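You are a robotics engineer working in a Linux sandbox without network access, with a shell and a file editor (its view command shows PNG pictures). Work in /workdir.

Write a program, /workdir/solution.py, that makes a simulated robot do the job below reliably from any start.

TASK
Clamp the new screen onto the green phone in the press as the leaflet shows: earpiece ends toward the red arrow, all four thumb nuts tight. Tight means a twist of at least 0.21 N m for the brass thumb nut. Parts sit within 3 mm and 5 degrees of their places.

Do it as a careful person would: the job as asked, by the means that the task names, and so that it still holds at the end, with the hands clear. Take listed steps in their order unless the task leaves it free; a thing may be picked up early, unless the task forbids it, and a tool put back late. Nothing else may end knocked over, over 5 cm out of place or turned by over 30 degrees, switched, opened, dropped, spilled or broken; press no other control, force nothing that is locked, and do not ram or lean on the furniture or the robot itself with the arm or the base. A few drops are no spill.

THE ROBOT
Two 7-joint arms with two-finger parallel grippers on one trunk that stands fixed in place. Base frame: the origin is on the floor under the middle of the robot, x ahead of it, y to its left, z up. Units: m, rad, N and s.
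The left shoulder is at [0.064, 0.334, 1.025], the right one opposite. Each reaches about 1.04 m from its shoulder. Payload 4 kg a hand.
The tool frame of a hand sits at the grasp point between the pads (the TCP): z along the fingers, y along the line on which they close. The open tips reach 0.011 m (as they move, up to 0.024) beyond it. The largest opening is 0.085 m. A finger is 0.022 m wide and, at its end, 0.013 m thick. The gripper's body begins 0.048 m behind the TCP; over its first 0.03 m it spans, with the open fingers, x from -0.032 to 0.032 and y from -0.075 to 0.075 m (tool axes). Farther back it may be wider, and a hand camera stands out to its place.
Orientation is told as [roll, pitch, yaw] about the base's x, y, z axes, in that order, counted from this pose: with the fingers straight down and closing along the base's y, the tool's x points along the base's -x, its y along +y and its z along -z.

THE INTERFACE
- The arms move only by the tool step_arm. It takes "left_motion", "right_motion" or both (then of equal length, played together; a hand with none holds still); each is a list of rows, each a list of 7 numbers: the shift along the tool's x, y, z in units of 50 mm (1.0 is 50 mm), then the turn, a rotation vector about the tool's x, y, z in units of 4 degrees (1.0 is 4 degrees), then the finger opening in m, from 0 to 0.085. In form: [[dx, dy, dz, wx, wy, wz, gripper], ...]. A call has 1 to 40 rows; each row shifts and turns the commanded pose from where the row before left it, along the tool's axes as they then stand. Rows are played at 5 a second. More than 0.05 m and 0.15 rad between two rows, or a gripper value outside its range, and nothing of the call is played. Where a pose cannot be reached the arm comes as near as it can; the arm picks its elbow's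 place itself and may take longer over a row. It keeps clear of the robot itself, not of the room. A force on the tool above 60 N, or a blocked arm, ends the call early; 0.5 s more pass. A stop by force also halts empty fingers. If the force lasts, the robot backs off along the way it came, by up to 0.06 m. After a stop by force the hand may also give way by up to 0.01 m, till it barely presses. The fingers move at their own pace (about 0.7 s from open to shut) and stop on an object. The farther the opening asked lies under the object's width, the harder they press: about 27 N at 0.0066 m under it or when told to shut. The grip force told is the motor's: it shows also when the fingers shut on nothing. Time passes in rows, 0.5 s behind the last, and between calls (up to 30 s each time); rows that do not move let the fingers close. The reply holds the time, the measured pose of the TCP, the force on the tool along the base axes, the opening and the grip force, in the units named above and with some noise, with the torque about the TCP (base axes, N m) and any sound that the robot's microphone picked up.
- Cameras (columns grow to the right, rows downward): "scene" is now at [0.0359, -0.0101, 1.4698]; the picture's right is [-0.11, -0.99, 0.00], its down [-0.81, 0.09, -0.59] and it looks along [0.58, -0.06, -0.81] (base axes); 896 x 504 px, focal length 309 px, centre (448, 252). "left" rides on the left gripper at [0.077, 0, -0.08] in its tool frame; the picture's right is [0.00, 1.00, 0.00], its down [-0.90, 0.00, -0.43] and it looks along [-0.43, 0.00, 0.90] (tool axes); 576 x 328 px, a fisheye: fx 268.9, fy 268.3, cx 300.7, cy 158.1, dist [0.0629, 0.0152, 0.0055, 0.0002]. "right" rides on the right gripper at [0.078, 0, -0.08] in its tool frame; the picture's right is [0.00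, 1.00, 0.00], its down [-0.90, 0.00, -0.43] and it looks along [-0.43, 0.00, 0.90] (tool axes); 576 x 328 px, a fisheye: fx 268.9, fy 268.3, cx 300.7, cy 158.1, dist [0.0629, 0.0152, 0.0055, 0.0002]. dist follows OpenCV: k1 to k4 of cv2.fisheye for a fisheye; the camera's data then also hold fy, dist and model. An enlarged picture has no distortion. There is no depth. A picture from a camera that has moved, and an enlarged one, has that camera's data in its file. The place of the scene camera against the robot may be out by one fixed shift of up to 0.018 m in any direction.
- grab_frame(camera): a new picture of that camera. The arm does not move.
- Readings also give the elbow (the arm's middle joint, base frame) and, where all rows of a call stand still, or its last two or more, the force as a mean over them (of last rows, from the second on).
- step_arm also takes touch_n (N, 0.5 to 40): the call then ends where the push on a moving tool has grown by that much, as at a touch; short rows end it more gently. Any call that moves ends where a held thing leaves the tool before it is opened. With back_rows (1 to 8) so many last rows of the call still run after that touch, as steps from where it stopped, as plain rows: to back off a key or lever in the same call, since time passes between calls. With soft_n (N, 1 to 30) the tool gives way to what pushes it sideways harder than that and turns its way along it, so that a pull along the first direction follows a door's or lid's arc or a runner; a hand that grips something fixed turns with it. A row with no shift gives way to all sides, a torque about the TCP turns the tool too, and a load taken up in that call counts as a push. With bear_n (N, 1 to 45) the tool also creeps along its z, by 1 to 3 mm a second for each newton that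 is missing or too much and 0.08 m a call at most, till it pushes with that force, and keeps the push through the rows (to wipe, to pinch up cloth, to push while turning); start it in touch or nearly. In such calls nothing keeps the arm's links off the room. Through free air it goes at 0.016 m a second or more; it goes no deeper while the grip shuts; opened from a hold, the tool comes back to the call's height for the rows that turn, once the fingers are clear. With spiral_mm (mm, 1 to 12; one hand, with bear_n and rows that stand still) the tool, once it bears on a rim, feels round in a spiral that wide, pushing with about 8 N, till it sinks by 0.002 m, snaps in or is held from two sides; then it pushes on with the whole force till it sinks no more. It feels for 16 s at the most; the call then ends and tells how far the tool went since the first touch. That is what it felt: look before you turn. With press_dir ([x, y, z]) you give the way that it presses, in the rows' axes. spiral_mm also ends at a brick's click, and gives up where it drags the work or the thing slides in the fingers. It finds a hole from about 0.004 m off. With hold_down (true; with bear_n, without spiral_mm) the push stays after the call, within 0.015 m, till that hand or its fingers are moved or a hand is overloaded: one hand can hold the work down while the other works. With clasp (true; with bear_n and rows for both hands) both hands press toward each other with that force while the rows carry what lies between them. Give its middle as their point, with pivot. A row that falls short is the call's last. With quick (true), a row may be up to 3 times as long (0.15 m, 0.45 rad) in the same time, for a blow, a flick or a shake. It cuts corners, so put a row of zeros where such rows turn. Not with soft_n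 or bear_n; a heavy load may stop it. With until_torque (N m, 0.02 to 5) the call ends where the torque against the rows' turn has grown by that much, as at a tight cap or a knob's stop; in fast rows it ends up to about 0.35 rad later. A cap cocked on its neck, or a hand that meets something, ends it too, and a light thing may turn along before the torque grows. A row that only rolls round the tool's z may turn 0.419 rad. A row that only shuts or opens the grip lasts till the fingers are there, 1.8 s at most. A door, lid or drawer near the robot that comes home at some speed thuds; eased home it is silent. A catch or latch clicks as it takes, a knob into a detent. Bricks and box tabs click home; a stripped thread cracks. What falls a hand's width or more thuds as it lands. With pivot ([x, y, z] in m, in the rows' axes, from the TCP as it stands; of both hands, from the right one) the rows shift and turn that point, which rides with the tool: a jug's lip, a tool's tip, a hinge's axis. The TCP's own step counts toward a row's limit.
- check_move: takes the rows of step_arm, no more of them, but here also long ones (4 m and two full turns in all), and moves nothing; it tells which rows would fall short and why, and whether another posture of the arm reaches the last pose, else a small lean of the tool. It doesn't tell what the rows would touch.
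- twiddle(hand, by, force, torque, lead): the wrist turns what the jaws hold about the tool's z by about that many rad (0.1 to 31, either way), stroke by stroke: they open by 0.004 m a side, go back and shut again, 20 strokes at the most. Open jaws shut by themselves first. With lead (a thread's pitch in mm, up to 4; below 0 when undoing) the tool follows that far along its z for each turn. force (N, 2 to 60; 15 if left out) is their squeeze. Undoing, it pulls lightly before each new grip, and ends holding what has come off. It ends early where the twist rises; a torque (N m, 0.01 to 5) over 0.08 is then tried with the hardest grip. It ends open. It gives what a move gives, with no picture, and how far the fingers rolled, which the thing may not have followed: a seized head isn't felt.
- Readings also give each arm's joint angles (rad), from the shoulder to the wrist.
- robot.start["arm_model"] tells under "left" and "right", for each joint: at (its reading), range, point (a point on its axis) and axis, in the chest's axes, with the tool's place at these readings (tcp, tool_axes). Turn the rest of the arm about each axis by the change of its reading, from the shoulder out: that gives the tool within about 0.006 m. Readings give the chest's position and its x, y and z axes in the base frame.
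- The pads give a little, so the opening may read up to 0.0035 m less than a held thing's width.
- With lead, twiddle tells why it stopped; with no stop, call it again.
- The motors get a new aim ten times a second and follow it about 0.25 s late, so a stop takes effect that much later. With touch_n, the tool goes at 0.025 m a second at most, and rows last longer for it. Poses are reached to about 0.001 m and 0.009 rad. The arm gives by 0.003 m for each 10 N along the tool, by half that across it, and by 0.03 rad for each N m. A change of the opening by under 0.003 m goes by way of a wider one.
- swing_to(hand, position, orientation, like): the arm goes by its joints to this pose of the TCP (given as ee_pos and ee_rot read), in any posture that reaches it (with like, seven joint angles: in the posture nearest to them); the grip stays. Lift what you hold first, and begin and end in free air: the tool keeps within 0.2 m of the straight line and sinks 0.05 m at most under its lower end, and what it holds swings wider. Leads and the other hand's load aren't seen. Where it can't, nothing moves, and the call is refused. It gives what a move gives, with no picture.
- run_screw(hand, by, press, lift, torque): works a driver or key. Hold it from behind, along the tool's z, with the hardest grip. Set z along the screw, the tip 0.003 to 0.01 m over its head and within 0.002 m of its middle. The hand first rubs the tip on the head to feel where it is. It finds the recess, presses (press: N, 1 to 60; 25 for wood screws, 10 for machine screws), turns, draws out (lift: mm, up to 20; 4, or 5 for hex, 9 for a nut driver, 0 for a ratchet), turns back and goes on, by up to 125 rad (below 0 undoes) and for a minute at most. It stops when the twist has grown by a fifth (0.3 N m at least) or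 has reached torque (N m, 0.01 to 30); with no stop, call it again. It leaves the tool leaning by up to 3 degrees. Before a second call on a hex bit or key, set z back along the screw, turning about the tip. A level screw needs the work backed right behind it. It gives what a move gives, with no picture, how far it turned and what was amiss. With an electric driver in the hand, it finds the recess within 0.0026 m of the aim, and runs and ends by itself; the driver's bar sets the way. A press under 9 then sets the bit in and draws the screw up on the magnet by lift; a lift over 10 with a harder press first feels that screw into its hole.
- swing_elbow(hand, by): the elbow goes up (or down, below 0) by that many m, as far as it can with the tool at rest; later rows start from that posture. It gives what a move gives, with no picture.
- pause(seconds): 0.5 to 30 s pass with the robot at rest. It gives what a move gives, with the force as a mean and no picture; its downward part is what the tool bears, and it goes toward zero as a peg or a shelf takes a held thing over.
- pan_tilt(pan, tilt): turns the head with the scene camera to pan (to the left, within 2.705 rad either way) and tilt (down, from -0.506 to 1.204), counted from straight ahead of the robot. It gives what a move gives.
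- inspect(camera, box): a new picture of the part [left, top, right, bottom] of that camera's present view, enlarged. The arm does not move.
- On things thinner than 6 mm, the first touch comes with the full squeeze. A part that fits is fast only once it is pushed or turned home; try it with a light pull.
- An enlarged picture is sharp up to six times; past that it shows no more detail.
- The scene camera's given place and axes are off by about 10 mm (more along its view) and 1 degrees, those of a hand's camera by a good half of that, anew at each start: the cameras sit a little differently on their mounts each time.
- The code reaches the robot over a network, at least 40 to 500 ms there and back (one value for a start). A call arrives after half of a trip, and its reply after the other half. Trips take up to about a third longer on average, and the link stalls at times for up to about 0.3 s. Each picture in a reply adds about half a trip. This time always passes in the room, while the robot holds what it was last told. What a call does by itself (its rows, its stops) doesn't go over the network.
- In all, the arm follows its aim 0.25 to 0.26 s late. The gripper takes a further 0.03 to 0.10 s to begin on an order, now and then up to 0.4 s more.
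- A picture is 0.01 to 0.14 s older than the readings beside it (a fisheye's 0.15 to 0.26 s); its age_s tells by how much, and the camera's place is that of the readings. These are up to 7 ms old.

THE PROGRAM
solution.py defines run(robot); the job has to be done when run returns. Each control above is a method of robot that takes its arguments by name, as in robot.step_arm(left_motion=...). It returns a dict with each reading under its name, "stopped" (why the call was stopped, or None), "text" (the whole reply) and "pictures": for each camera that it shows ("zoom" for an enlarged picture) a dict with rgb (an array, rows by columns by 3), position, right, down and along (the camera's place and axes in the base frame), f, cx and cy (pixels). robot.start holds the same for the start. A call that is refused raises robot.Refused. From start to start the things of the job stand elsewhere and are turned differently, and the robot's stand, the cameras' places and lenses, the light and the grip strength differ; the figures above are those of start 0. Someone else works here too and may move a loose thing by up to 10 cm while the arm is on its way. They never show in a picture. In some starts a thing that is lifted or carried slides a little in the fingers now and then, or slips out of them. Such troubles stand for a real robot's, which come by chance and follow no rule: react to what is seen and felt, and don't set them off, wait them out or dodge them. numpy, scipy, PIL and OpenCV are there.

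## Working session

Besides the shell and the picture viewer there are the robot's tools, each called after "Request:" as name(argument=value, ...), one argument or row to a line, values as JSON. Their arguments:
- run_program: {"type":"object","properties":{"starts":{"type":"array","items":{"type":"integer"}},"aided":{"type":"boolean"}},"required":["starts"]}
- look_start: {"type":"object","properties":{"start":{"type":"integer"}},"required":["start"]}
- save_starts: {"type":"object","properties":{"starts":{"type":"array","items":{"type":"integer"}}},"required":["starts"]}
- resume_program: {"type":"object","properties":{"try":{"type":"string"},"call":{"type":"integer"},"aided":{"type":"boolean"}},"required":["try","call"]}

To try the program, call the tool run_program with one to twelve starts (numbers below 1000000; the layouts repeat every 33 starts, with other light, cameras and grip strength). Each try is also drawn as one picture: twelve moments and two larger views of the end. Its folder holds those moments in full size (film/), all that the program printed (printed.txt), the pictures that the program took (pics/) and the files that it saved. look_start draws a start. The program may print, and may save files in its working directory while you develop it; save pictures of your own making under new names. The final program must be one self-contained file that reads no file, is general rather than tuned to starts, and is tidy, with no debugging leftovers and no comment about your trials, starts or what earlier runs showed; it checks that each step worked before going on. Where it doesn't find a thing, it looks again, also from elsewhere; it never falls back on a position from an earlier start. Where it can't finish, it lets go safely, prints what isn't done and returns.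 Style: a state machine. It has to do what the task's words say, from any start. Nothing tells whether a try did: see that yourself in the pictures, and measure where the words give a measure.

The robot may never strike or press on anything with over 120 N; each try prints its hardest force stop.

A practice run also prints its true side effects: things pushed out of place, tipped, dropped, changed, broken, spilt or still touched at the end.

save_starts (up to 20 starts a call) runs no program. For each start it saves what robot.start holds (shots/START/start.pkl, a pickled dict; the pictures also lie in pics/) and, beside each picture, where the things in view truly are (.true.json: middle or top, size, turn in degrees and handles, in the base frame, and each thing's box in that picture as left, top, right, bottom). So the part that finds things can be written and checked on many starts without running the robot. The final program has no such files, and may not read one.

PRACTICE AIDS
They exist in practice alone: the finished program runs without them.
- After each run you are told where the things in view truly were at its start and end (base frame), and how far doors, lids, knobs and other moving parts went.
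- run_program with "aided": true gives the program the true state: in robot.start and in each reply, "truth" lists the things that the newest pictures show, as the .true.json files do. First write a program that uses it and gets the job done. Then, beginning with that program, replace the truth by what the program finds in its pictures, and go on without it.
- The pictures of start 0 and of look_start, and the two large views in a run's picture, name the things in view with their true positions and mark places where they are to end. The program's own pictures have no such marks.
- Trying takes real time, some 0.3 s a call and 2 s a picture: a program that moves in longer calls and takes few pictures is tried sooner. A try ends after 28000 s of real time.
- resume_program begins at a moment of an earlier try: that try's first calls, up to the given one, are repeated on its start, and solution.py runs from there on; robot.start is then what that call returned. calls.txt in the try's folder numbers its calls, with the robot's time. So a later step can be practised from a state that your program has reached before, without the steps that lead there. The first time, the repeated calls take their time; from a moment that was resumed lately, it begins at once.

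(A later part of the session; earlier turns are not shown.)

View /workdir/pics/z.png

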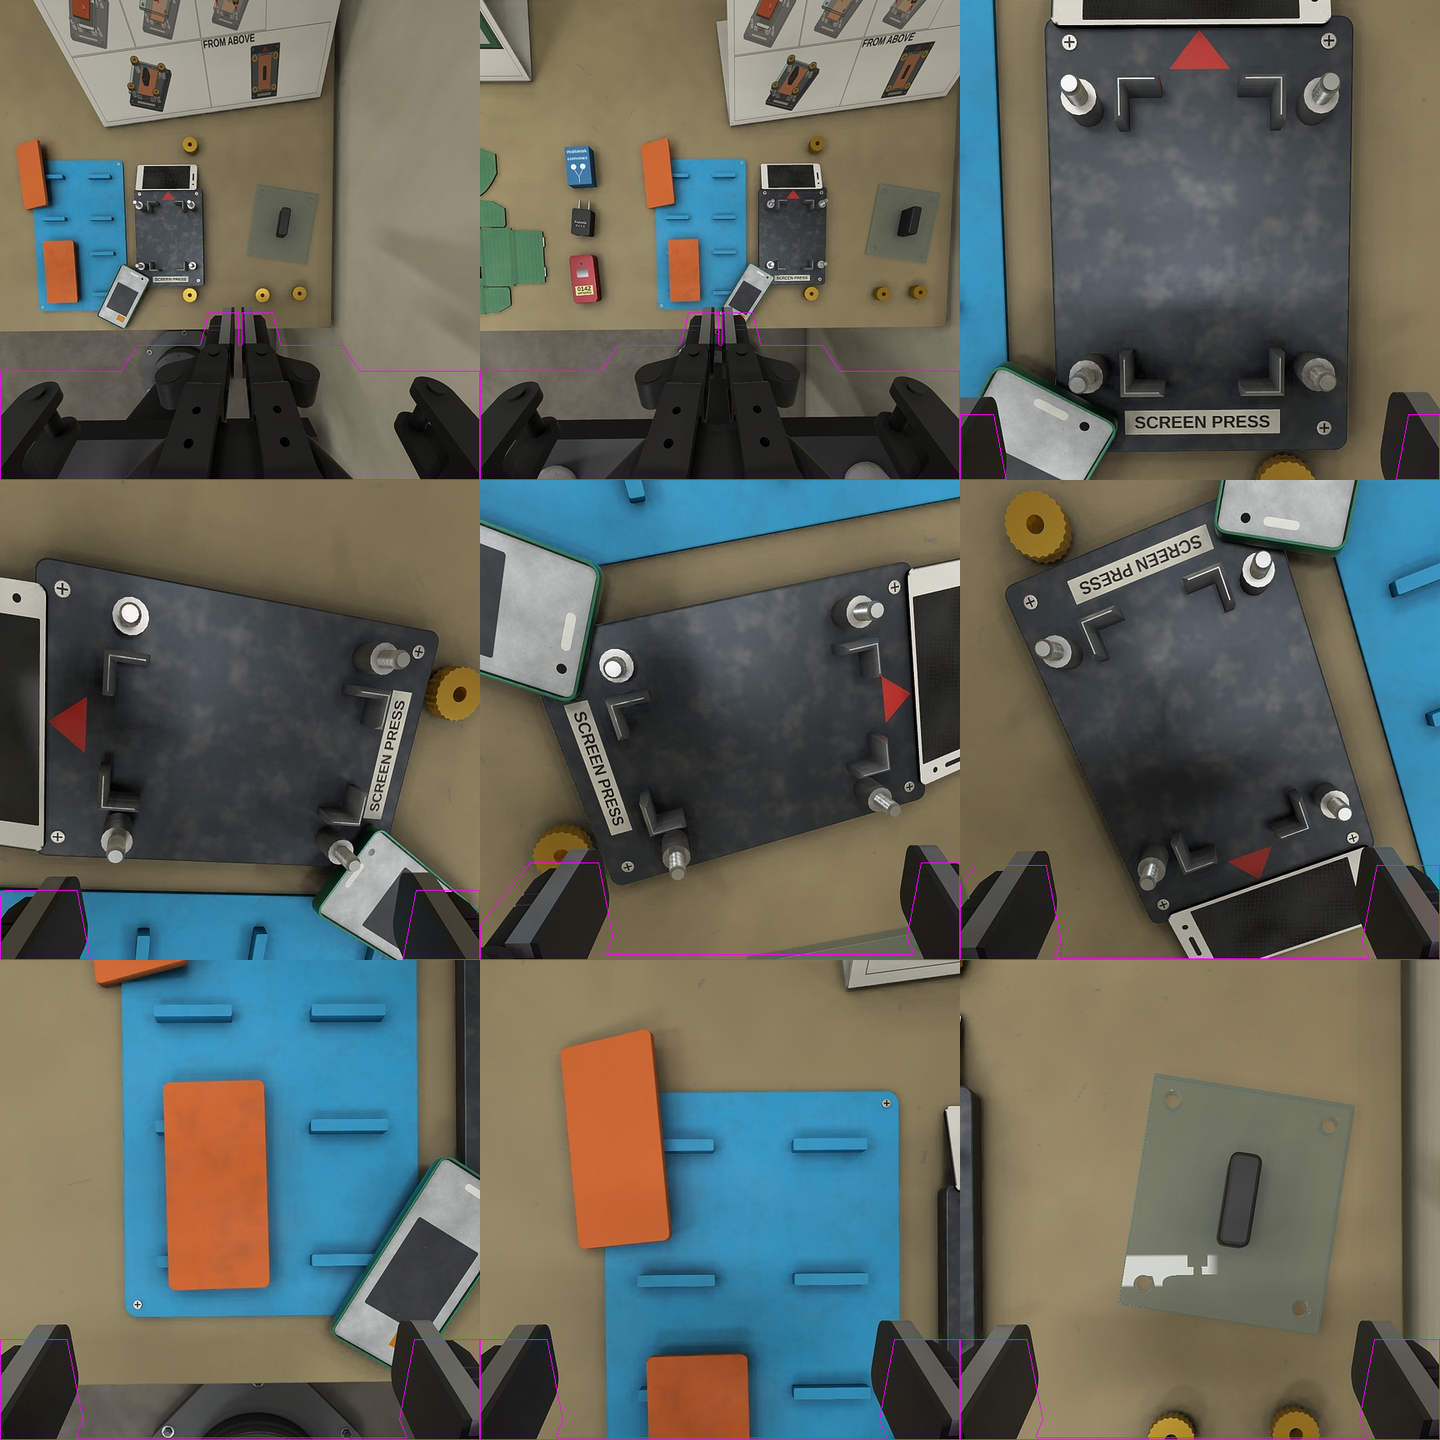

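```bash
cd /workdir/dev; sed -i -e 's/print(ok,right.reply\[.time_s.\],right.reading(.joint angles.))/ok or print("FAIL")/' -e 's/print(left.swing(\(.*\)),left.reply.*/left.swing(\1) or print("FAIL")/' t_collect.py; cat 10_geom.py 20_view.py 50_arm.py t_collect.py > ../solution.py; grep -n FAIL t_collect.py
```

```text
6:    left.swing(Pose([0.36,0.36,1.08],facing(180))) or print("FAIL")
11:        ok or print("FAIL")
21:        ok=right.swing(viewpoint(c,dist,facing(yaw,pitch,roll),-0.12)); ok or print("FAIL")
24:        ok=right.swing(viewpoint(c+p,0.27,facing(180,25),-0.12)); ok or print("FAIL")
```

Request:
run_program(
  starts=[1,2,3,4,5,6,7,8,9,10,11],
  aided=true,
)

```text
start 1: the program ran to its end; ended at 68 s after 21 calls; force stops 0; side effects: none; picture: runs/007_start1/film.png
truly, at the start (base frame, m): orange rubber pad middle [0.522, -0.012, 0.753], turned 103.0 degrees; screenless green phone middle [0.46, -0.205, 0.753], turned 152.0 degrees; white-edged new screen middle [0.74, -0.121, 0.743], turned 2.0 degrees; orange rubber pad middle [0.787, 0.11, 0.744], turned -98.0 degrees; clear press plate middle [0.683, -0.313, 0.757], turned -104.0 degrees; brass thumb nut middle [0.508, -0.309, 0.747], turned -21.0 degrees; brass thumb nut middle [0.55, -0.414, 0.747], turned 58.0 degrees; brass thumb nut middle [0.564, -0.269, 0.747], turned 90.0 degrees; brass thumb nut middle [0.634, -0.432, 0.747], turned -11.0 degrees; flip phone middle [0.5, 0.245, 0.748], turned -86.0 degrees; travel charger middle [0.619, 0.244, 0.748], turned -96.0 degrees; earphones middle [0.715, 0.245, 0.748], turned -87.0 degrees; mailer right inner wall middle [0.545, 0.358, 0.741], turned to 0.0 degrees (shut 90.0, open 0.0); mailer right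 wall top middle [0.545, 0.39, 0.741], turned to 0.0 degrees (shut 90.0, open 0.0)
truly, at the end (base frame, m): orange rubber pad middle [0.522, -0.012, 0.753], turned 103.0 degrees; screenless green phone middle [0.46, -0.205, 0.753], turned 152.0 degrees; white-edged new screen middle [0.74, -0.121, 0.743], turned 2.0 degrees; orange rubber pad middle [0.787, 0.11, 0.744], turned -98.0 degrees; clear press plate middle [0.683, -0.313, 0.757], turned -104.0 degrees; brass thumb nut middle [0.508, -0.309, 0.747], turned -21.0 degrees; brass thumb nut middle [0.55, -0.414, 0.747], turned 58.0 degrees; brass thumb nut middle [0.564, -0.269, 0.747], turned 90.0 degrees; brass thumb nut middle [0.634, -0.432, 0.747], turned -11.0 degrees; mailer right front ear middle [0.461, 0.43, 0.741], turned to -0.0 degrees (shut 90.0, open 0.0); flip phone middle [0.5, 0.245, 0.748], turned -86.0 degrees; mailer right inner wall middle [0.545, 0.358, 0.741], turned to 0.0 degrees (shut 90.0, open 0.0); mailer right wall top middle [0.545, 0.39, 0.741], turned to 0.0 degrees (shut 90.0, open 0.0); mailer right outer wall middle [0.545, 0.422, 0.741], turned to -0.0 degrees (shut 90.0, open 0.0); leaflet middle [0.906, -0.245, 0.873], turned -97.0 degrees; mailer front wall middle [0.46, 0.545, 0.741], turned to 0.0 degrees (shut 90.0, open 0.0)
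truly, parts that move: mailer right inner wall turns from 90 (shut) to 0 (open) degrees: 0 at the start, 0 to 0 on the way, 0 at the end; mailer right wall top turns from 90 (shut) to 0 (open) degrees: 0 at the start, 0 to 0 on the way, 0 at the end; mailer right front ear turns from 90 (shut) to 0 (open) degrees: -0 at the start, -0 to -0 on the way, -0 at the end; mailer right outer wall turns from 90 (shut) to 0 (open) degrees: -0 at the start, -0 to -0 on the way, -0 at the end; mailer front wall turns from 90 (shut) to 0 (open) degrees: 0 at the start, 0 to 0 on the way, 0 at the end
press [ 0.576 -0.176  0.752] 0.67346936

start 2: the program ran to its end; ended at 68 s after 21 calls; force stops 0; side effects: none; picture: runs/007_start2/film.png
truly, at the start (base frame, m): orange rubber pad middle [0.389, 0.042, 0.752], turned -54.0 degrees; screenless green phone middle [0.369, -0.117, 0.753], turned -57.0 degrees; white-edged new screen middle [0.601, -0.084, 0.752], turned 22.0 degrees; orange rubber pad middle [0.592, 0.088, 0.748], turned 178.0 degrees; clear press plate middle [0.592, -0.387, 0.757], turned -85.0 degrees; brass thumb nut middle [0.347, -0.208, 0.747], turned 29.0 degrees; brass thumb nut middle [0.568, -0.485, 0.747], turned 90.0 degrees; brass thumb nut middle [0.641, -0.235, 0.747], turned 93.0 degrees; brass thumb nut middle [0.445, -0.34, 0.747], turned 114.0 degrees; flip phone middle [0.4, 0.195, 0.748], turned -86.0 degrees; travel charger middle [0.519, 0.194, 0.748], turned -96.0 degrees
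truly, at the end (base frame, m): orange rubber pad middle [0.389, 0.042, 0.752], turned -54.0 degrees; screenless green phone middle [0.369, -0.117, 0.753], turned -57.0 degrees; white-edged new screen middle [0.601, -0.084, 0.752], turned 22.0 degrees; orange rubber pad middle [0.592, 0.088, 0.748], turned 178.0 degrees; clear press plate middle [0.592, -0.387, 0.757], turned -85.0 degrees; brass thumb nut middle [0.347, -0.208, 0.747], turned 29.0 degrees; brass thumb nut middle [0.568, -0.485, 0.747], turned 90.0 degrees; brass thumb nut middle [0.641, -0.235, 0.747], turned 93.0 degrees; brass thumb nut middle [0.445, -0.34, 0.747], turned 114.0 degrees; mailer right front ear middle [0.361, 0.38, 0.741], turned to -0.0 degrees (shut 90.0, open 0.0); mailer right outer wall middle [0.445, 0.373, 0.741], turned to -0.0 degrees (shut 90.0, open 0.0); mailer right wall top middle [0.445, 0.34, 0.741], turned to 0.0 degrees (shut 90.0, open 0.0); mailer right inner wall middle [0.445, 0.309, 0.741], turned to 0.0 degrees (shut 90.0, open 0.0); mailer front wall middle [0.36, 0.495, 0.741], turned to 0.0 degrees (shut 90.0, open 0.0); flip phone middle [0.4, 0.195, 0.748], turned -86.0 degrees; mailer middle [0.445, 0.495, 0.741], turned -90.0 degrees
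truly, parts that move: mailer right front ear turns from 90 (shut) to 0 (open) degrees: -0 at the start, -0 to -0 on the way, -0 at the end; mailer right outer wall turns from 90 (shut) to 0 (open) degrees: -0 at the start, -0 to -0 on the way, -0 at the end; mailer right wall top turns from 90 (shut) to 0 (open) degrees: 0 at the start, 0 to 0 on the way, 0 at the end; mailer right inner wall turns from 90 (shut) to 0 (open) degrees: 0 at the start, 0 to 0 on the way, 0 at the end; mailer front wall turns from 90 (shut) to 0 (open) degrees: 0 at the start, 0 to 0 on the way, 0 at the end
press [ 0.478 -0.212  0.752] 0.6122449

start 3: the program ran to its end; ended at 71 s after 21 calls; force stops 0; side effects: none; picture: runs/007_start3/film.png
truly, at the start (base frame, m): orange rubber pad middle [0.449, 0.048, 0.752], turned 44.0 degrees; screenless green phone middle [0.461, -0.081, 0.755], turned -90.0 degrees; white-edged new screen middle [0.677, -0.135, 0.748], turned -167.0 degrees; orange rubber pad middle [0.618, 0.036, 0.751], turned 39.0 degrees; clear press plate middle [0.636, -0.442, 0.757], turned -177.0 degrees; brass thumb nut middle [0.494, -0.434, 0.747], turned 119.0 degrees; brass thumb nut middle [0.384, -0.161, 0.747], turned 91.0 degrees; brass thumb nut middle [0.4, -0.243, 0.747], turned -9.0 degrees; brass thumb nut middle [0.503, -0.517, 0.747], turned -69.0 degrees; flip phone middle [0.45, 0.195, 0.748], turned -86.0 degrees
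truly, at the end (base frame, m): orange rubber pad middle [0.449, 0.048, 0.752], turned 44.0 degrees; screenless green phone middle [0.461, -0.081, 0.755], turned -90.0 degrees; white-edged new screen middle [0.677, -0.135, 0.748], turned -167.0 degrees; orange rubber pad middle [0.618, 0.036, 0.751], turned 39.0 degrees; clear press plate middle [0.636, -0.442, 0.757], turned -177.0 degrees; brass thumb nut middle [0.494, -0.434, 0.747], turned 119.0 degrees; brass thumb nut middle [0.384, -0.161, 0.747], turned 91.0 degrees; brass thumb nut middle [0.4, -0.243, 0.747], turned -9.0 degrees; brass thumb nut middle [0.503, -0.517, 0.747], turned -69.0 degrees; mailer right front ear middle [0.411, 0.38, 0.741], turned to -0.0 degrees (shut 90.0, open 0.0); mailer right outer wall middle [0.495, 0.373, 0.741], turned to -0.0 degrees (shut 90.0, open 0.0); mailer right wall top middle [0.495, 0.34, 0.741], turned to 0.0 degrees (shut 90.0, open 0.0); mailer front wall middle [0.41, 0.495, 0.741], turned to 0.0 degrees (shut 90.0, open 0.0); mailer right inner wall middle [0.495, 0.309, 0.741], turned to 0.0 degrees (shut 90.0, open 0.0); flip phone middle [0.45, 0.195, 0.748], turned -86.0 degrees; mailer middle [0.495, 0.495, 0.741], turned -90.0 degrees
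truly, parts that move: mailer right front ear turns from 90 (shut) to 0 (open) degrees: -0 at the start, -0 to -0 on the way, -0 at the end; mailer right outer wall turns from 90 (shut) to 0 (open) degrees: -0 at the start, -0 to -0 on the way, -0 at the end; mailer right wall top turns from 90 (shut) to 0 (open) degrees: 0 at the start, 0 to 0 on the way, 0 at the end; mailer front wall turns from 90 (shut) to 0 (open) degrees: 0 at the start, 0 to 0 on the way, 0 at the end; mailer right inner wall turns from 90 (shut) to 0 (open) degrees: 0 at the start, 0 to 0 on the way, 0 at the end
press [ 0.536 -0.22   0.752] 0.63265306

start 4: the program ran to its end; ended at 64 s after 21 calls; force stops 0; side effects: none; picture: runs/007_start4/film.png
truly, at the start (base frame, m): orange rubber pad middle [0.4, 0.091, 0.744], turned 106.0 degrees; screenless green phone middle [0.385, -0.034, 0.754], turned 110.0 degrees; white-edged new screen middle [0.559, -0.081, 0.752], turned -90.0 degrees; orange rubber pad middle [0.535, 0.018, 0.751], turned -174.0 degrees; clear press plate middle [0.553, -0.361, 0.757], turned -96.0 degrees; brass thumb nut middle [0.595, -0.241, 0.747], turned 140.0 degrees; brass thumb nut middle [0.652, -0.486, 0.747], turned -26.0 degrees; brass thumb nut middle [0.439, -0.394, 0.747], turned 110.0 degrees; brass thumb nut middle [0.446, -0.302, 0.747], turned 4.0 degrees; flip phone middle [0.4, 0.195, 0.748], turned -86.0 degrees; travel charger middle [0.519, 0.194, 0.748], turned -96.0 degrees; earphones middle [0.615, 0.195, 0.748], turned -87.0 degrees; mailer right inner wall middle [0.445, 0.309, 0.741], turned to 0.0 degrees (shut 90.0, open 0.0); mailer right wall top middle [0.445, 0.34, 0.741], turned to 0.0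 degrees (shut 90.0, open 0.0)
truly, at the end (base frame, m): orange rubber pad middle [0.4, 0.091, 0.744], turned 106.0 degrees; screenless green phone middle [0.385, -0.034, 0.754], turned 110.0 degrees; white-edged new screen middle [0.559, -0.081, 0.752], turned -90.0 degrees; orange rubber pad middle [0.535, 0.018, 0.751], turned -174.0 degrees; clear press plate middle [0.553, -0.361, 0.757], turned -96.0 degrees; brass thumb nut middle [0.595, -0.241, 0.747], turned 140.0 degrees; brass thumb nut middle [0.652, -0.486, 0.747], turned -26.0 degrees; brass thumb nut middle [0.439, -0.394, 0.747], turned 110.0 degrees; brass thumb nut middle [0.446, -0.302, 0.747], turned 4.0 degrees; mailer right front ear middle [0.361, 0.38, 0.741], turned to -0.0 degrees (shut 90.0, open 0.0); mailer right outer wall middle [0.445, 0.373, 0.741], turned to -0.0 degrees (shut 90.0, open 0.0); mailer right wall top middle [0.445, 0.34, 0.741], turned to 0.0 degrees (shut 90.0, open 0.0); mailer right inner wall middle [0.445, 0.309, 0.741], turned to 0.0 degrees (shut 90.0, open 0.0); mailer front wall middle [0.36, 0.495, 0.741], turned to 0.0 degrees (shut 90.0, open 0.0); flip phone middle [0.4, 0.195, 0.748], turned -86.0 degrees; mailer middle [0.445, 0.495, 0.741], turned -90.0 degrees
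truly, parts that move: mailer right inner wall turns from 90 (shut) to 0 (open) degrees: 0 at the start, 0 to 0 on the way, 0 at the end; mailer right wall top turns from 90 (shut) to 0 (open) degrees: 0 at the start, 0 to 0 on the way, 0 at the end; mailer right front ear turns from 90 (shut) to 0 (open) degrees: -0 at the start, -0 to -0 on the way, -0 at the end; mailer right outer wall turns from 90 (shut) to 0 (open) degrees: -0 at the start, -0 to -0 on the way, -0 at the end; mailer front wall turns from 90 (shut) to 0 (open) degrees: 0 at the start, 0 to 0 on the way, 0 at the end
press [ 0.486 -0.216  0.752] 0.59183675

start 5: the program ran to its end; ended at 66 s after 21 calls; force stops 0; side effects: none; picture: runs/007_start5/film.png
truly, at the start (base frame, m): orange rubber pad middle [0.503, 0.131, 0.745], turned -165.0 degrees; screenless green phone middle [0.569, -0.067, 0.756], turned 101.0 degrees; white-edged new screen middle [0.668, -0.048, 0.753], turned -147.0 degrees; orange rubber pad middle [0.656, 0.139, 0.744], turned 115.0 degrees; clear press plate middle [0.688, -0.355, 0.757], turned 162.0 degrees; brass thumb nut middle [0.696, -0.155, 0.747], turned -1.0 degrees; brass thumb nut middle [0.552, -0.293, 0.747], turned 54.0 degrees; brass thumb nut middle [0.755, -0.099, 0.747], turned -89.0 degrees; brass thumb nut middle [0.499, -0.391, 0.747], turned -121.0 degrees; flip phone middle [0.5, 0.245, 0.748], turned -86.0 degrees; travel charger middle [0.619, 0.244, 0.748], turned -96.0 degrees; earphones middle [0.715, 0.245, 0.748], turned -87.0 degrees
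truly, at the end (base frame, m): orange rubber pad middle [0.503, 0.131, 0.745], turned -165.0 degrees; screenless green phone middle [0.569, -0.067, 0.756], turned 101.0 degrees; white-edged new screen middle [0.668, -0.048, 0.753], turned -147.0 degrees; orange rubber pad middle [0.656, 0.139, 0.744], turned 115.0 degrees; clear press plate middle [0.688, -0.355, 0.757], turned 162.0 degrees; brass thumb nut middle [0.696, -0.155, 0.747], turned -1.0 degrees; brass thumb nut middle [0.552, -0.293, 0.747], turned 54.0 degrees; brass thumb nut middle [0.755, -0.099, 0.747], turned -89.0 degrees; brass thumb nut middle [0.499, -0.391, 0.747], turned -121.0 degrees; mailer right front ear middle [0.461, 0.43, 0.741], turned to -0.0 degrees (shut 90.0, open 0.0); flip phone middle [0.5, 0.245, 0.748], turned -86.0 degrees; mailer right inner wall middle [0.545, 0.358, 0.741], turned to 0.0 degrees (shut 90.0, open 0.0); mailer right wall top middle [0.545, 0.39, 0.741], turned to 0.0 degrees (shut 90.0, open 0.0); mailer right outer wall middle [0.545, 0.422, 0.741], turned to -0.0 degrees (shut 90.0, open 0.0); mailer front wall middle [0.46, 0.545, 0.741], turned to 0.0 degrees (shut 90.0, open 0.0); leaflet middle [0.932, -0.19, 0.873], turned -76.0 degrees
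truly, parts that move: mailer right front ear turns from 90 (shut) to 0 (open) degrees: -0 at the start, -0 to -0 on the way, -0 at the end; mailer right inner wall turns from 90 (shut) to 0 (open) degrees: 0 at the start, 0 to 0 on the way, 0 at the end; mailer right wall top turns from 90 (shut) to 0 (open) degrees: 0 at the start, 0 to 0 on the way, 0 at the end; mailer right outer wall turns from 90 (shut) to 0 (open) degrees: -0 at the start, -0 to -0 on the way, -0 at the end; mailer front wall turns from 90 (shut) to 0 (open) degrees: 0 at the start, 0 to 0 on the way, 0 at the end
press [ 0.586 -0.166  0.752] 0.67346936

start 6: the program ran to its end; ended at 69 s after 21 calls; force stops 0; side effects: none; picture: runs/007_start6/film.png
truly, at the start (base frame, m): orange rubber pad middle [0.568, -0.189, 0.754], turned -168.0 degrees; screenless green phone middle [0.493, -0.381, 0.744], turned -51.0 degrees; white-edged new screen middle [0.733, -0.122, 0.747], turned -172.0 degrees; orange rubber pad middle [0.602, 0.086, 0.748], turned 50.0 degrees; clear press plate middle [0.693, -0.402, 0.757], turned -4.0 degrees; brass thumb nut middle [0.439, -0.493, 0.747], turned 30.0 degrees; brass thumb nut middle [0.749, -0.285, 0.747], turned 13.0 degrees; brass thumb nut middle [0.443, -0.21, 0.747], turned -97.0 degrees; brass thumb nut middle [0.529, -0.484, 0.747], turned 93.0 degrees; flip phone middle [0.5, 0.195, 0.748], turned -86.0 degrees; travel charger middle [0.619, 0.194, 0.748], turned -96.0 degrees
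truly, at the end (base frame, m): orange rubber pad middle [0.568, -0.189, 0.754], turned -168.0 degrees; screenless green phone middle [0.493, -0.381, 0.744], turned -51.0 degrees; white-edged new screen middle [0.733, -0.122, 0.747], turned -172.0 degrees; orange rubber pad middle [0.602, 0.086, 0.748], turned 50.0 degrees; clear press plate middle [0.693, -0.402, 0.757], turned -4.0 degrees; brass thumb nut middle [0.439, -0.493, 0.747], turned 30.0 degrees; brass thumb nut middle [0.749, -0.285, 0.747], turned 13.0 degrees; brass thumb nut middle [0.443, -0.21, 0.747], turned -97.0 degrees; brass thumb nut middle [0.529, -0.484, 0.747], turned 93.0 degrees; mailer right front ear middle [0.461, 0.38, 0.741], turned to -0.0 degrees (shut 90.0, open 0.0); mailer front wall middle [0.46, 0.495, 0.741], turned to 0.0 degrees (shut 90.0, open 0.0); mailer right outer wall middle [0.545, 0.372, 0.741], turned to -0.0 degrees (shut 90.0, open 0.0); mailer right wall top middle [0.545, 0.34, 0.741], turned to 0.0 degrees (shut 90.0, open 0.0); mailer right inner wall middle [0.545, 0.308, 0.741], turned to 0.0 degrees (shut 90.0, open 0.0); flip phone middle [0.5, 0.195, 0.748], turned -86.0 degrees; leaflet middle [0.904, -0.235, 0.873], turned -87.0 degrees
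truly, parts that move: mailer right front ear turns from 90 (shut) to 0 (open) degrees: -0 at the start, -0 to -0 on the way, -0 at the end; mailer front wall turns from 90 (shut) to 0 (open) degrees: 0 at the start, 0 to 0 on the way, 0 at the end; mailer right outer wall turns from 90 (shut) to 0 (open) degrees: -0 at the start, -0 to -0 on the way, -0 at the end; mailer right wall top turns from 90 (shut) to 0 (open) degrees: 0 at the start, 0 to 0 on the way, 0 at the end; mailer right inner wall turns from 90 (shut) to 0 (open) degrees: 0 at the start, 0 to 0 on the way, 0 at the end
press [ 0.584 -0.21   0.752] 0.75510204

start 7: the program ran to its end; ended at 63 s after 21 calls; force stops 0; side effects: none; picture: runs/007_start7/film.png
truly, at the start (base frame, m): orange rubber pad middle [0.501, 0.104, 0.75], turned -53.0 degrees; screenless green phone middle [0.547, -0.06, 0.756], turned -165.0 degrees; white-edged new screen middle [0.718, -0.18, 0.748], turned 48.0 degrees; orange rubber pad middle [0.719, 0.125, 0.745], turned 25.0 degrees; clear press plate middle [0.69, -0.386, 0.757], turned -85.0 degrees; brass thumb nut middle [0.451, -0.342, 0.747], turned 169.0 degrees; brass thumb nut middle [0.457, -0.229, 0.747], turned 42.0 degrees; brass thumb nut middle [0.629, -0.281, 0.747], turned -160.0 degrees; brass thumb nut middle [0.539, -0.353, 0.747], turned 129.0 degrees; flip phone middle [0.5, 0.245, 0.748], turned -86.0 degrees; travel charger middle [0.619, 0.244, 0.748], turned -96.0 degrees; earphones middle [0.715, 0.245, 0.748], turned -87.0 degrees; mailer right inner wall middle [0.545, 0.359, 0.741], turned to 0.0 degrees (shut 90.0, open 0.0); mailer right wall top middle [0.545, 0.39, 0.741], turned to 0.0 degrees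 (shut 90.0, open 0.0); mailer right outer wall middle [0.545, 0.423, 0.741], turned to -0.0 degrees (shut 90.0, open 0.0)
truly, at the end (base frame, m): orange rubber pad middle [0.501, 0.104, 0.75], turned -53.0 degrees; screenless green phone middle [0.547, -0.06, 0.756], turned -165.0 degrees; white-edged new screen middle [0.718, -0.18, 0.748], turned 48.0 degrees; orange rubber pad middle [0.719, 0.125, 0.745], turned 25.0 degrees; clear press plate middle [0.69, -0.386, 0.757], turned -85.0 degrees; brass thumb nut middle [0.451, -0.342, 0.747], turned 169.0 degrees; brass thumb nut middle [0.457, -0.229, 0.747], turned 42.0 degrees; brass thumb nut middle [0.629, -0.281, 0.747], turned -160.0 degrees; brass thumb nut middle [0.539, -0.353, 0.747], turned 129.0 degrees; mailer right front ear middle [0.461, 0.43, 0.741], turned to -0.0 degrees (shut 90.0, open 0.0); flip phone middle [0.5, 0.245, 0.748], turned -86.0 degrees; mailer right inner wall middle [0.545, 0.359, 0.741], turned to 0.0 degrees (shut 90.0, open 0.0); mailer right wall top middle [0.545, 0.39, 0.741], turned to 0.0 degrees (shut 90.0, open 0.0); mailer right outer wall middle [0.545, 0.423, 0.741], turned to -0.0 degrees (shut 90.0, open 0.0); mailer front wall middle [0.46, 0.545, 0.741], turned to 0.0 degrees (shut 90.0, open 0.0); leaflet middle [0.909, -0.214, 0.873], turned -94.0 degrees
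truly, parts that move: mailer right inner wall turns from 90 (shut) to 0 (open) degrees: 0 at the start, 0 to 0 on the way, 0 at the end; mailer right wall top turns from 90 (shut) to 0 (open) degrees: 0 at the start, 0 to 0 on the way, 0 at the end; mailer right outer wall turns from 90 (shut) to 0 (open) degrees: -0 at the start, -0 to -0 on the way, -0 at the end; mailer right front ear turns from 90 (shut) to 0 (open) degrees: -0 at the start, -0 to -0 on the way, -0 at the end; mailer front wall turns from 90 (shut) to 0 (open) degrees: 0 at the start, 0 to 0 on the way, 0 at the end
press [ 0.578 -0.164  0.752] 0.3265306

start 8: the program ran to its end; ended at 64 s after 21 calls; force stops 0; side effects: none; picture: runs/007_start8/film.png
truly, at the start (base frame, m): orange rubber pad middle [0.483, 0.103, 0.749], turned 88.0 degrees; screenless green phone middle [0.715, -0.097, 0.752], turned -89.0 degrees; white-edged new screen middle [0.7, -0.006, 0.752], turned 100.0 degrees; orange rubber pad middle [0.687, 0.106, 0.75], turned -115.0 degrees; clear press plate middle [0.67, -0.333, 0.757], turned -119.0 degrees; brass thumb nut middle [0.518, -0.418, 0.747], turned 167.0 degrees; brass thumb nut middle [0.513, -0.324, 0.747], turned -76.0 degrees; brass thumb nut middle [0.467, -0.173, 0.747], turned -106.0 degrees; brass thumb nut middle [0.445, -0.393, 0.747], turned -87.0 degrees; flip phone middle [0.5, 0.245, 0.748], turned -86.0 degrees; travel charger middle [0.619, 0.244, 0.748], turned -96.0 degrees; earphones middle [0.715, 0.245, 0.748], turned -87.0 degrees; mailer right inner wall middle [0.545, 0.358, 0.741], turned to 0.0 degrees (shut 90.0, open 0.0); mailer right wall top middle [0.545, 0.39, 0.741], turned to 0.0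 degrees (shut 90.0, open 0.0); mailer right outer wall middle [0.545, 0.422, 0.741], turned to -0.0 degrees (shut 90.0, open 0.0); mailer right front ear middle [0.461, 0.43, 0.741], turned to -0.0 degrees (shut 90.0, open 0.0)
truly, at the end (base frame, m): orange rubber pad middle [0.483, 0.103, 0.749], turned 88.0 degrees; screenless green phone middle [0.715, -0.097, 0.752], turned -89.0 degrees; white-edged new screen middle [0.7, -0.006, 0.752], turned 100.0 degrees; orange rubber pad middle [0.687, 0.106, 0.75], turned -115.0 degrees; clear press plate middle [0.67, -0.333, 0.757], turned -119.0 degrees; brass thumb nut middle [0.518, -0.418, 0.747], turned 167.0 degrees; brass thumb nut middle [0.513, -0.324, 0.747], turned -76.0 degrees; brass thumb nut middle [0.467, -0.173, 0.747], turned -106.0 degrees; brass thumb nut middle [0.445, -0.393, 0.747], turned -87.0 degrees; mailer right front ear middle [0.461, 0.43, 0.741], turned to -0.0 degrees (shut 90.0, open 0.0); flip phone middle [0.5, 0.245, 0.748], turned -86.0 degrees; mailer right inner wall middle [0.545, 0.358, 0.741], turned to 0.0 degrees (shut 90.0, open 0.0); mailer right wall top middle [0.545, 0.39, 0.741], turned to 0.0 degrees (shut 90.0, open 0.0); mailer right outer wall middle [0.545, 0.422, 0.741], turned to -0.0 degrees (shut 90.0, open 0.0); mailer front wall middle [0.46, 0.545, 0.741], turned to 0.0 degrees (shut 90.0, open 0.0); mailer middle [0.545, 0.545, 0.741], turned -90.0 degrees
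truly, parts that move: mailer right inner wall turns from 90 (shut) to 0 (open) degrees: 0 at the start, 0 to 0 on the way, 0 at the end; mailer right wall top turns from 90 (shut) to 0 (open) degrees: 0 at the start, 0 to 0 on the way, 0 at the end; mailer right outer wall turns from 90 (shut) to 0 (open) degrees: -0 at the start, -0 to -0 on the way, -0 at the end; mailer right front ear turns from 90 (shut) to 0 (open) degrees: -0 at the start, -0 to -0 on the way, -0 at the end; mailer front wall turns from 90 (shut) to 0 (open) degrees: 0 at the start, 0 to 0 on the way, 0 at the end
press [ 0.574 -0.162  0.752] 0.81632656

start 9: the program ran to its end; ended at 68 s after 21 calls; force stops 0; side effects: none; picture: runs/007_start9/film.png
truly, at the start (base frame, m): orange rubber pad middle [0.477, 0.138, 0.748], turned -153.0 degrees; screenless green phone middle [0.458, -0.041, 0.754], turned 139.0 degrees; white-edged new screen middle [0.694, -0.048, 0.752], turned -134.0 degrees; orange rubber pad middle [0.648, 0.134, 0.745], turned -165.0 degrees; clear press plate middle [0.684, -0.403, 0.757], turned 166.0 degrees; brass thumb nut middle [0.62, -0.27, 0.747], turned -3.0 degrees; brass thumb nut middle [0.488, -0.393, 0.747], turned -180.0 degrees; brass thumb nut middle [0.498, -0.266, 0.747], turned 17.0 degrees; brass thumb nut middle [0.686, -0.27, 0.747], turned 95.0 degrees; flip phone middle [0.5, 0.245, 0.748], turned -86.0 degrees
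truly, at the end (base frame, m): orange rubber pad middle [0.477, 0.138, 0.748], turned -153.0 degrees; screenless green phone middle [0.458, -0.041, 0.754], turned 139.0 degrees; white-edged new screen middle [0.694, -0.048, 0.752], turned -134.0 degrees; orange rubber pad middle [0.648, 0.134, 0.745], turned -165.0 degrees; clear press plate middle [0.684, -0.403, 0.757], turned 166.0 degrees; brass thumb nut middle [0.62, -0.27, 0.747], turned -3.0 degrees; brass thumb nut middle [0.488, -0.393, 0.747], turned -180.0 degrees; brass thumb nut middle [0.498, -0.266, 0.747], turned 17.0 degrees; brass thumb nut middle [0.686, -0.27, 0.747], turned 95.0 degrees; mailer right front ear middle [0.461, 0.43, 0.741], turned to -0.0 degrees (shut 90.0, open 0.0); flip phone middle [0.5, 0.245, 0.748], turned -86.0 degrees; mailer right inner wall middle [0.545, 0.358, 0.741], turned to 0.0 degrees (shut 90.0, open 0.0); mailer right wall top middle [0.545, 0.39, 0.741], turned to 0.0 degrees (shut 90.0, open 0.0); mailer right outer wall middle [0.545, 0.422, 0.741], turned to -0.0 degrees (shut 90.0, open 0.0); mailer front wall middle [0.46, 0.545, 0.741], turned to 0.0 degrees (shut 90.0, open 0.0); leaflet middle [0.913, -0.221, 0.873], turned -83.0 degrees
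truly, parts that move: mailer right front ear turns from 90 (shut) to 0 (open) degrees: -0 at the start, -0 to -0 on the way, -0 at the end; mailer right inner wall turns from 90 (shut) to 0 (open) degrees: 0 at the start, 0 to 0 on the way, 0 at the end; mailer right wall top turns from 90 (shut) to 0 (open) degrees: 0 at the start, 0 to 0 on the way, 0 at the end; mailer right outer wall turns from 90 (shut) to 0 (open) degrees: -0 at the start, -0 to -0 on the way, -0 at the end; mailer front wall turns from 90 (shut) to 0 (open) degrees: 0 at the start, 0 to 0 on the way, 0 at the end
press [ 0.58  -0.164  0.752] 0.81632656

start 10: the program ran to its end; ended at 67 s after 21 calls; force stops 0; side effects: none; picture: runs/007_start10/film.png
truly, at the start (base frame, m): orange rubber pad middle [0.465, 0.09, 0.751], turned -90.0 degrees; screenless green phone middle [0.568, -0.058, 0.756], turned 17.0 degrees; white-edged new screen middle [0.73, -0.133, 0.747], turned -132.0 degrees; orange rubber pad middle [0.777, 0.121, 0.744], turned -96.0 degrees; clear press plate middle [0.661, -0.368, 0.757], turned 88.0 degrees; brass thumb nut middle [0.537, -0.311, 0.747], turned -77.0 degrees; brass thumb nut middle [0.452, -0.129, 0.747], turned -19.0 degrees; brass thumb nut middle [0.456, -0.207, 0.747], turned -163.0 degrees; brass thumb nut middle [0.752, -0.244, 0.747], turned -122.0 degrees; flip phone middle [0.5, 0.245, 0.748], turned -86.0 degrees; travel charger middle [0.619, 0.244, 0.748], turned -96.0 degrees; earphones middle [0.715, 0.245, 0.748], turned -87.0 degrees
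truly, at the end (base frame, m): orange rubber pad middle [0.465, 0.09, 0.751], turned -90.0 degrees; screenless green phone middle [0.568, -0.058, 0.756], turned 17.0 degrees; white-edged new screen middle [0.73, -0.133, 0.747], turned -132.0 degrees; orange rubber pad middle [0.777, 0.121, 0.744], turned -96.0 degrees; clear press plate middle [0.661, -0.368, 0.757], turned 88.0 degrees; brass thumb nut middle [0.537, -0.311, 0.747], turned -77.0 degrees; brass thumb nut middle [0.452, -0.129, 0.747], turned -19.0 degrees; brass thumb nut middle [0.456, -0.207, 0.747], turned -163.0 degrees; brass thumb nut middle [0.752, -0.244, 0.747], turned -122.0 degrees; mailer right front ear middle [0.461, 0.43, 0.741], turned to -0.0 degrees (shut 90.0, open 0.0); flip phone middle [0.5, 0.245, 0.748], turned -86.0 degrees; mailer right inner wall middle [0.545, 0.358, 0.741], turned to 0.0 degrees (shut 90.0, open 0.0); mailer right wall top middle [0.545, 0.39, 0.741], turned to 0.0 degrees (shut 90.0, open 0.0); mailer right outer wall middle [0.545, 0.422, 0.741], turned to -0.0 degrees (shut 90.0, open 0.0); mailer front wall middle [0.46, 0.545, 0.741], turned to 0.0 degrees (shut 90.0, open 0.0); leaflet middle [0.922, -0.186, 0.873], turned -92.0 degrees
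truly, parts that move: mailer right front ear turns from 90 (shut) to 0 (open) degrees: -0 at the start, -0 to -0 on the way, -0 at the end; mailer right inner wall turns from 90 (shut) to 0 (open) degrees: 0 at the start, 0 to 0 on the way, 0 at the end; mailer right wall top turns from 90 (shut) to 0 (open) degrees: 0 at the start, 0 to 0 on the way, 0 at the end; mailer right outer wall turns from 90 (shut) to 0 (open) degrees: -0 at the start, -0 to -0 on the way, -0 at the end; mailer front wall turns from 90 (shut) to 0 (open) degrees: 0 at the start, 0 to 0 on the way, 0 at the end
press [ 0.58  -0.172  0.752] 0.48979592

start 11: the program ran to its end; ended at 65 s after 21 calls; force stops 0; side effects: none; picture: runs/007_start11/film.png
truly, at the start (base frame, m): orange rubber pad middle [0.454, 0.011, 0.75], turned -166.0 degrees; screenless green phone middle [0.579, 0.165, 0.744], turned 90.0 degrees; white-edged new screen middle [0.564, -0.059, 0.75], turned -90.0 degrees; orange rubber pad middle [0.64, 0.032, 0.752], turned -117.0 degrees; clear press plate middle [0.484, -0.335, 0.757], turned -1.0 degrees; brass thumb nut middle [0.698, -0.392, 0.747], turned 168.0 degrees; brass thumb nut middle [0.382, -0.245, 0.747], turned -73.0 degrees; brass thumb nut middle [0.614, -0.272, 0.747], turned -135.0 degrees; brass thumb nut middle [0.416, -0.194, 0.747], turned -119.0 degrees; travel charger middle [0.569, 0.244, 0.748], turned -96.0 degrees; flip phone middle [0.45, 0.245, 0.748], turned -86.0 degrees; earphones middle [0.665, 0.245, 0.748], turned -87.0 degrees
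truly, at the end (base frame, m): orange rubber pad middle [0.454, 0.011, 0.75], turned -166.0 degrees; screenless green phone middle [0.579, 0.165, 0.744], turned 90.0 degrees; white-edged new screen middle [0.564, -0.059, 0.75], turned -90.0 degrees; orange rubber pad middle [0.64, 0.032, 0.752], turned -117.0 degrees; clear press plate middle [0.484, -0.335, 0.757], turned -1.0 degrees; brass thumb nut middle [0.698, -0.392, 0.747], turned 168.0 degrees; brass thumb nut middle [0.382, -0.245, 0.747], turned -73.0 degrees; brass thumb nut middle [0.614, -0.272, 0.747], turned -135.0 degrees; brass thumb nut middle [0.416, -0.194, 0.747], turned -119.0 degrees; mailer right front ear middle [0.411, 0.43, 0.741], turned to -0.0 degrees (shut 90.0, open 0.0); flip phone middle [0.45, 0.245, 0.748], turned -86.0 degrees; mailer right inner wall middle [0.495, 0.359, 0.741], turned to 0.0 degrees (shut 90.0, open 0.0); mailer right wall top middle [0.495, 0.39, 0.741], turned to 0.0 degrees (shut 90.0, open 0.0); mailer right outer wall middle [0.495, 0.423, 0.741], turned to -0.0 degrees (shut 90.0, open 0.0); mailer front wall middle [0.41, 0.545, 0.741], turned to 0.0 degrees (shut 90.0, open 0.0); travel charger middle [0.569, 0.244, 0.748], turned -96.0 degrees
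truly, parts that move: mailer right front ear turns from 90 (shut) to 0 (open) degrees: -0 at the start, -0 to -0 on the way, -0 at the end; mailer right inner wall turns from 90 (shut) to 0 (open) degrees: 0 at the start, 0 to 0 on the way, 0 at the end; mailer right wall top turns from 90 (shut) to 0 (open) degrees: 0 at the start, 0 to 0 on the way, 0 at the end; mailer right outer wall turns from 90 (shut) to 0 (open) degrees: -0 at the start, -0 to -0 on the way, -0 at the end; mailer front wall turns from 90 (shut) to 0 (open) degrees: 0 at the start, 0 to 0 on the way, 0 at the end
press [ 0.526 -0.162  0.752] 0.5510204
```

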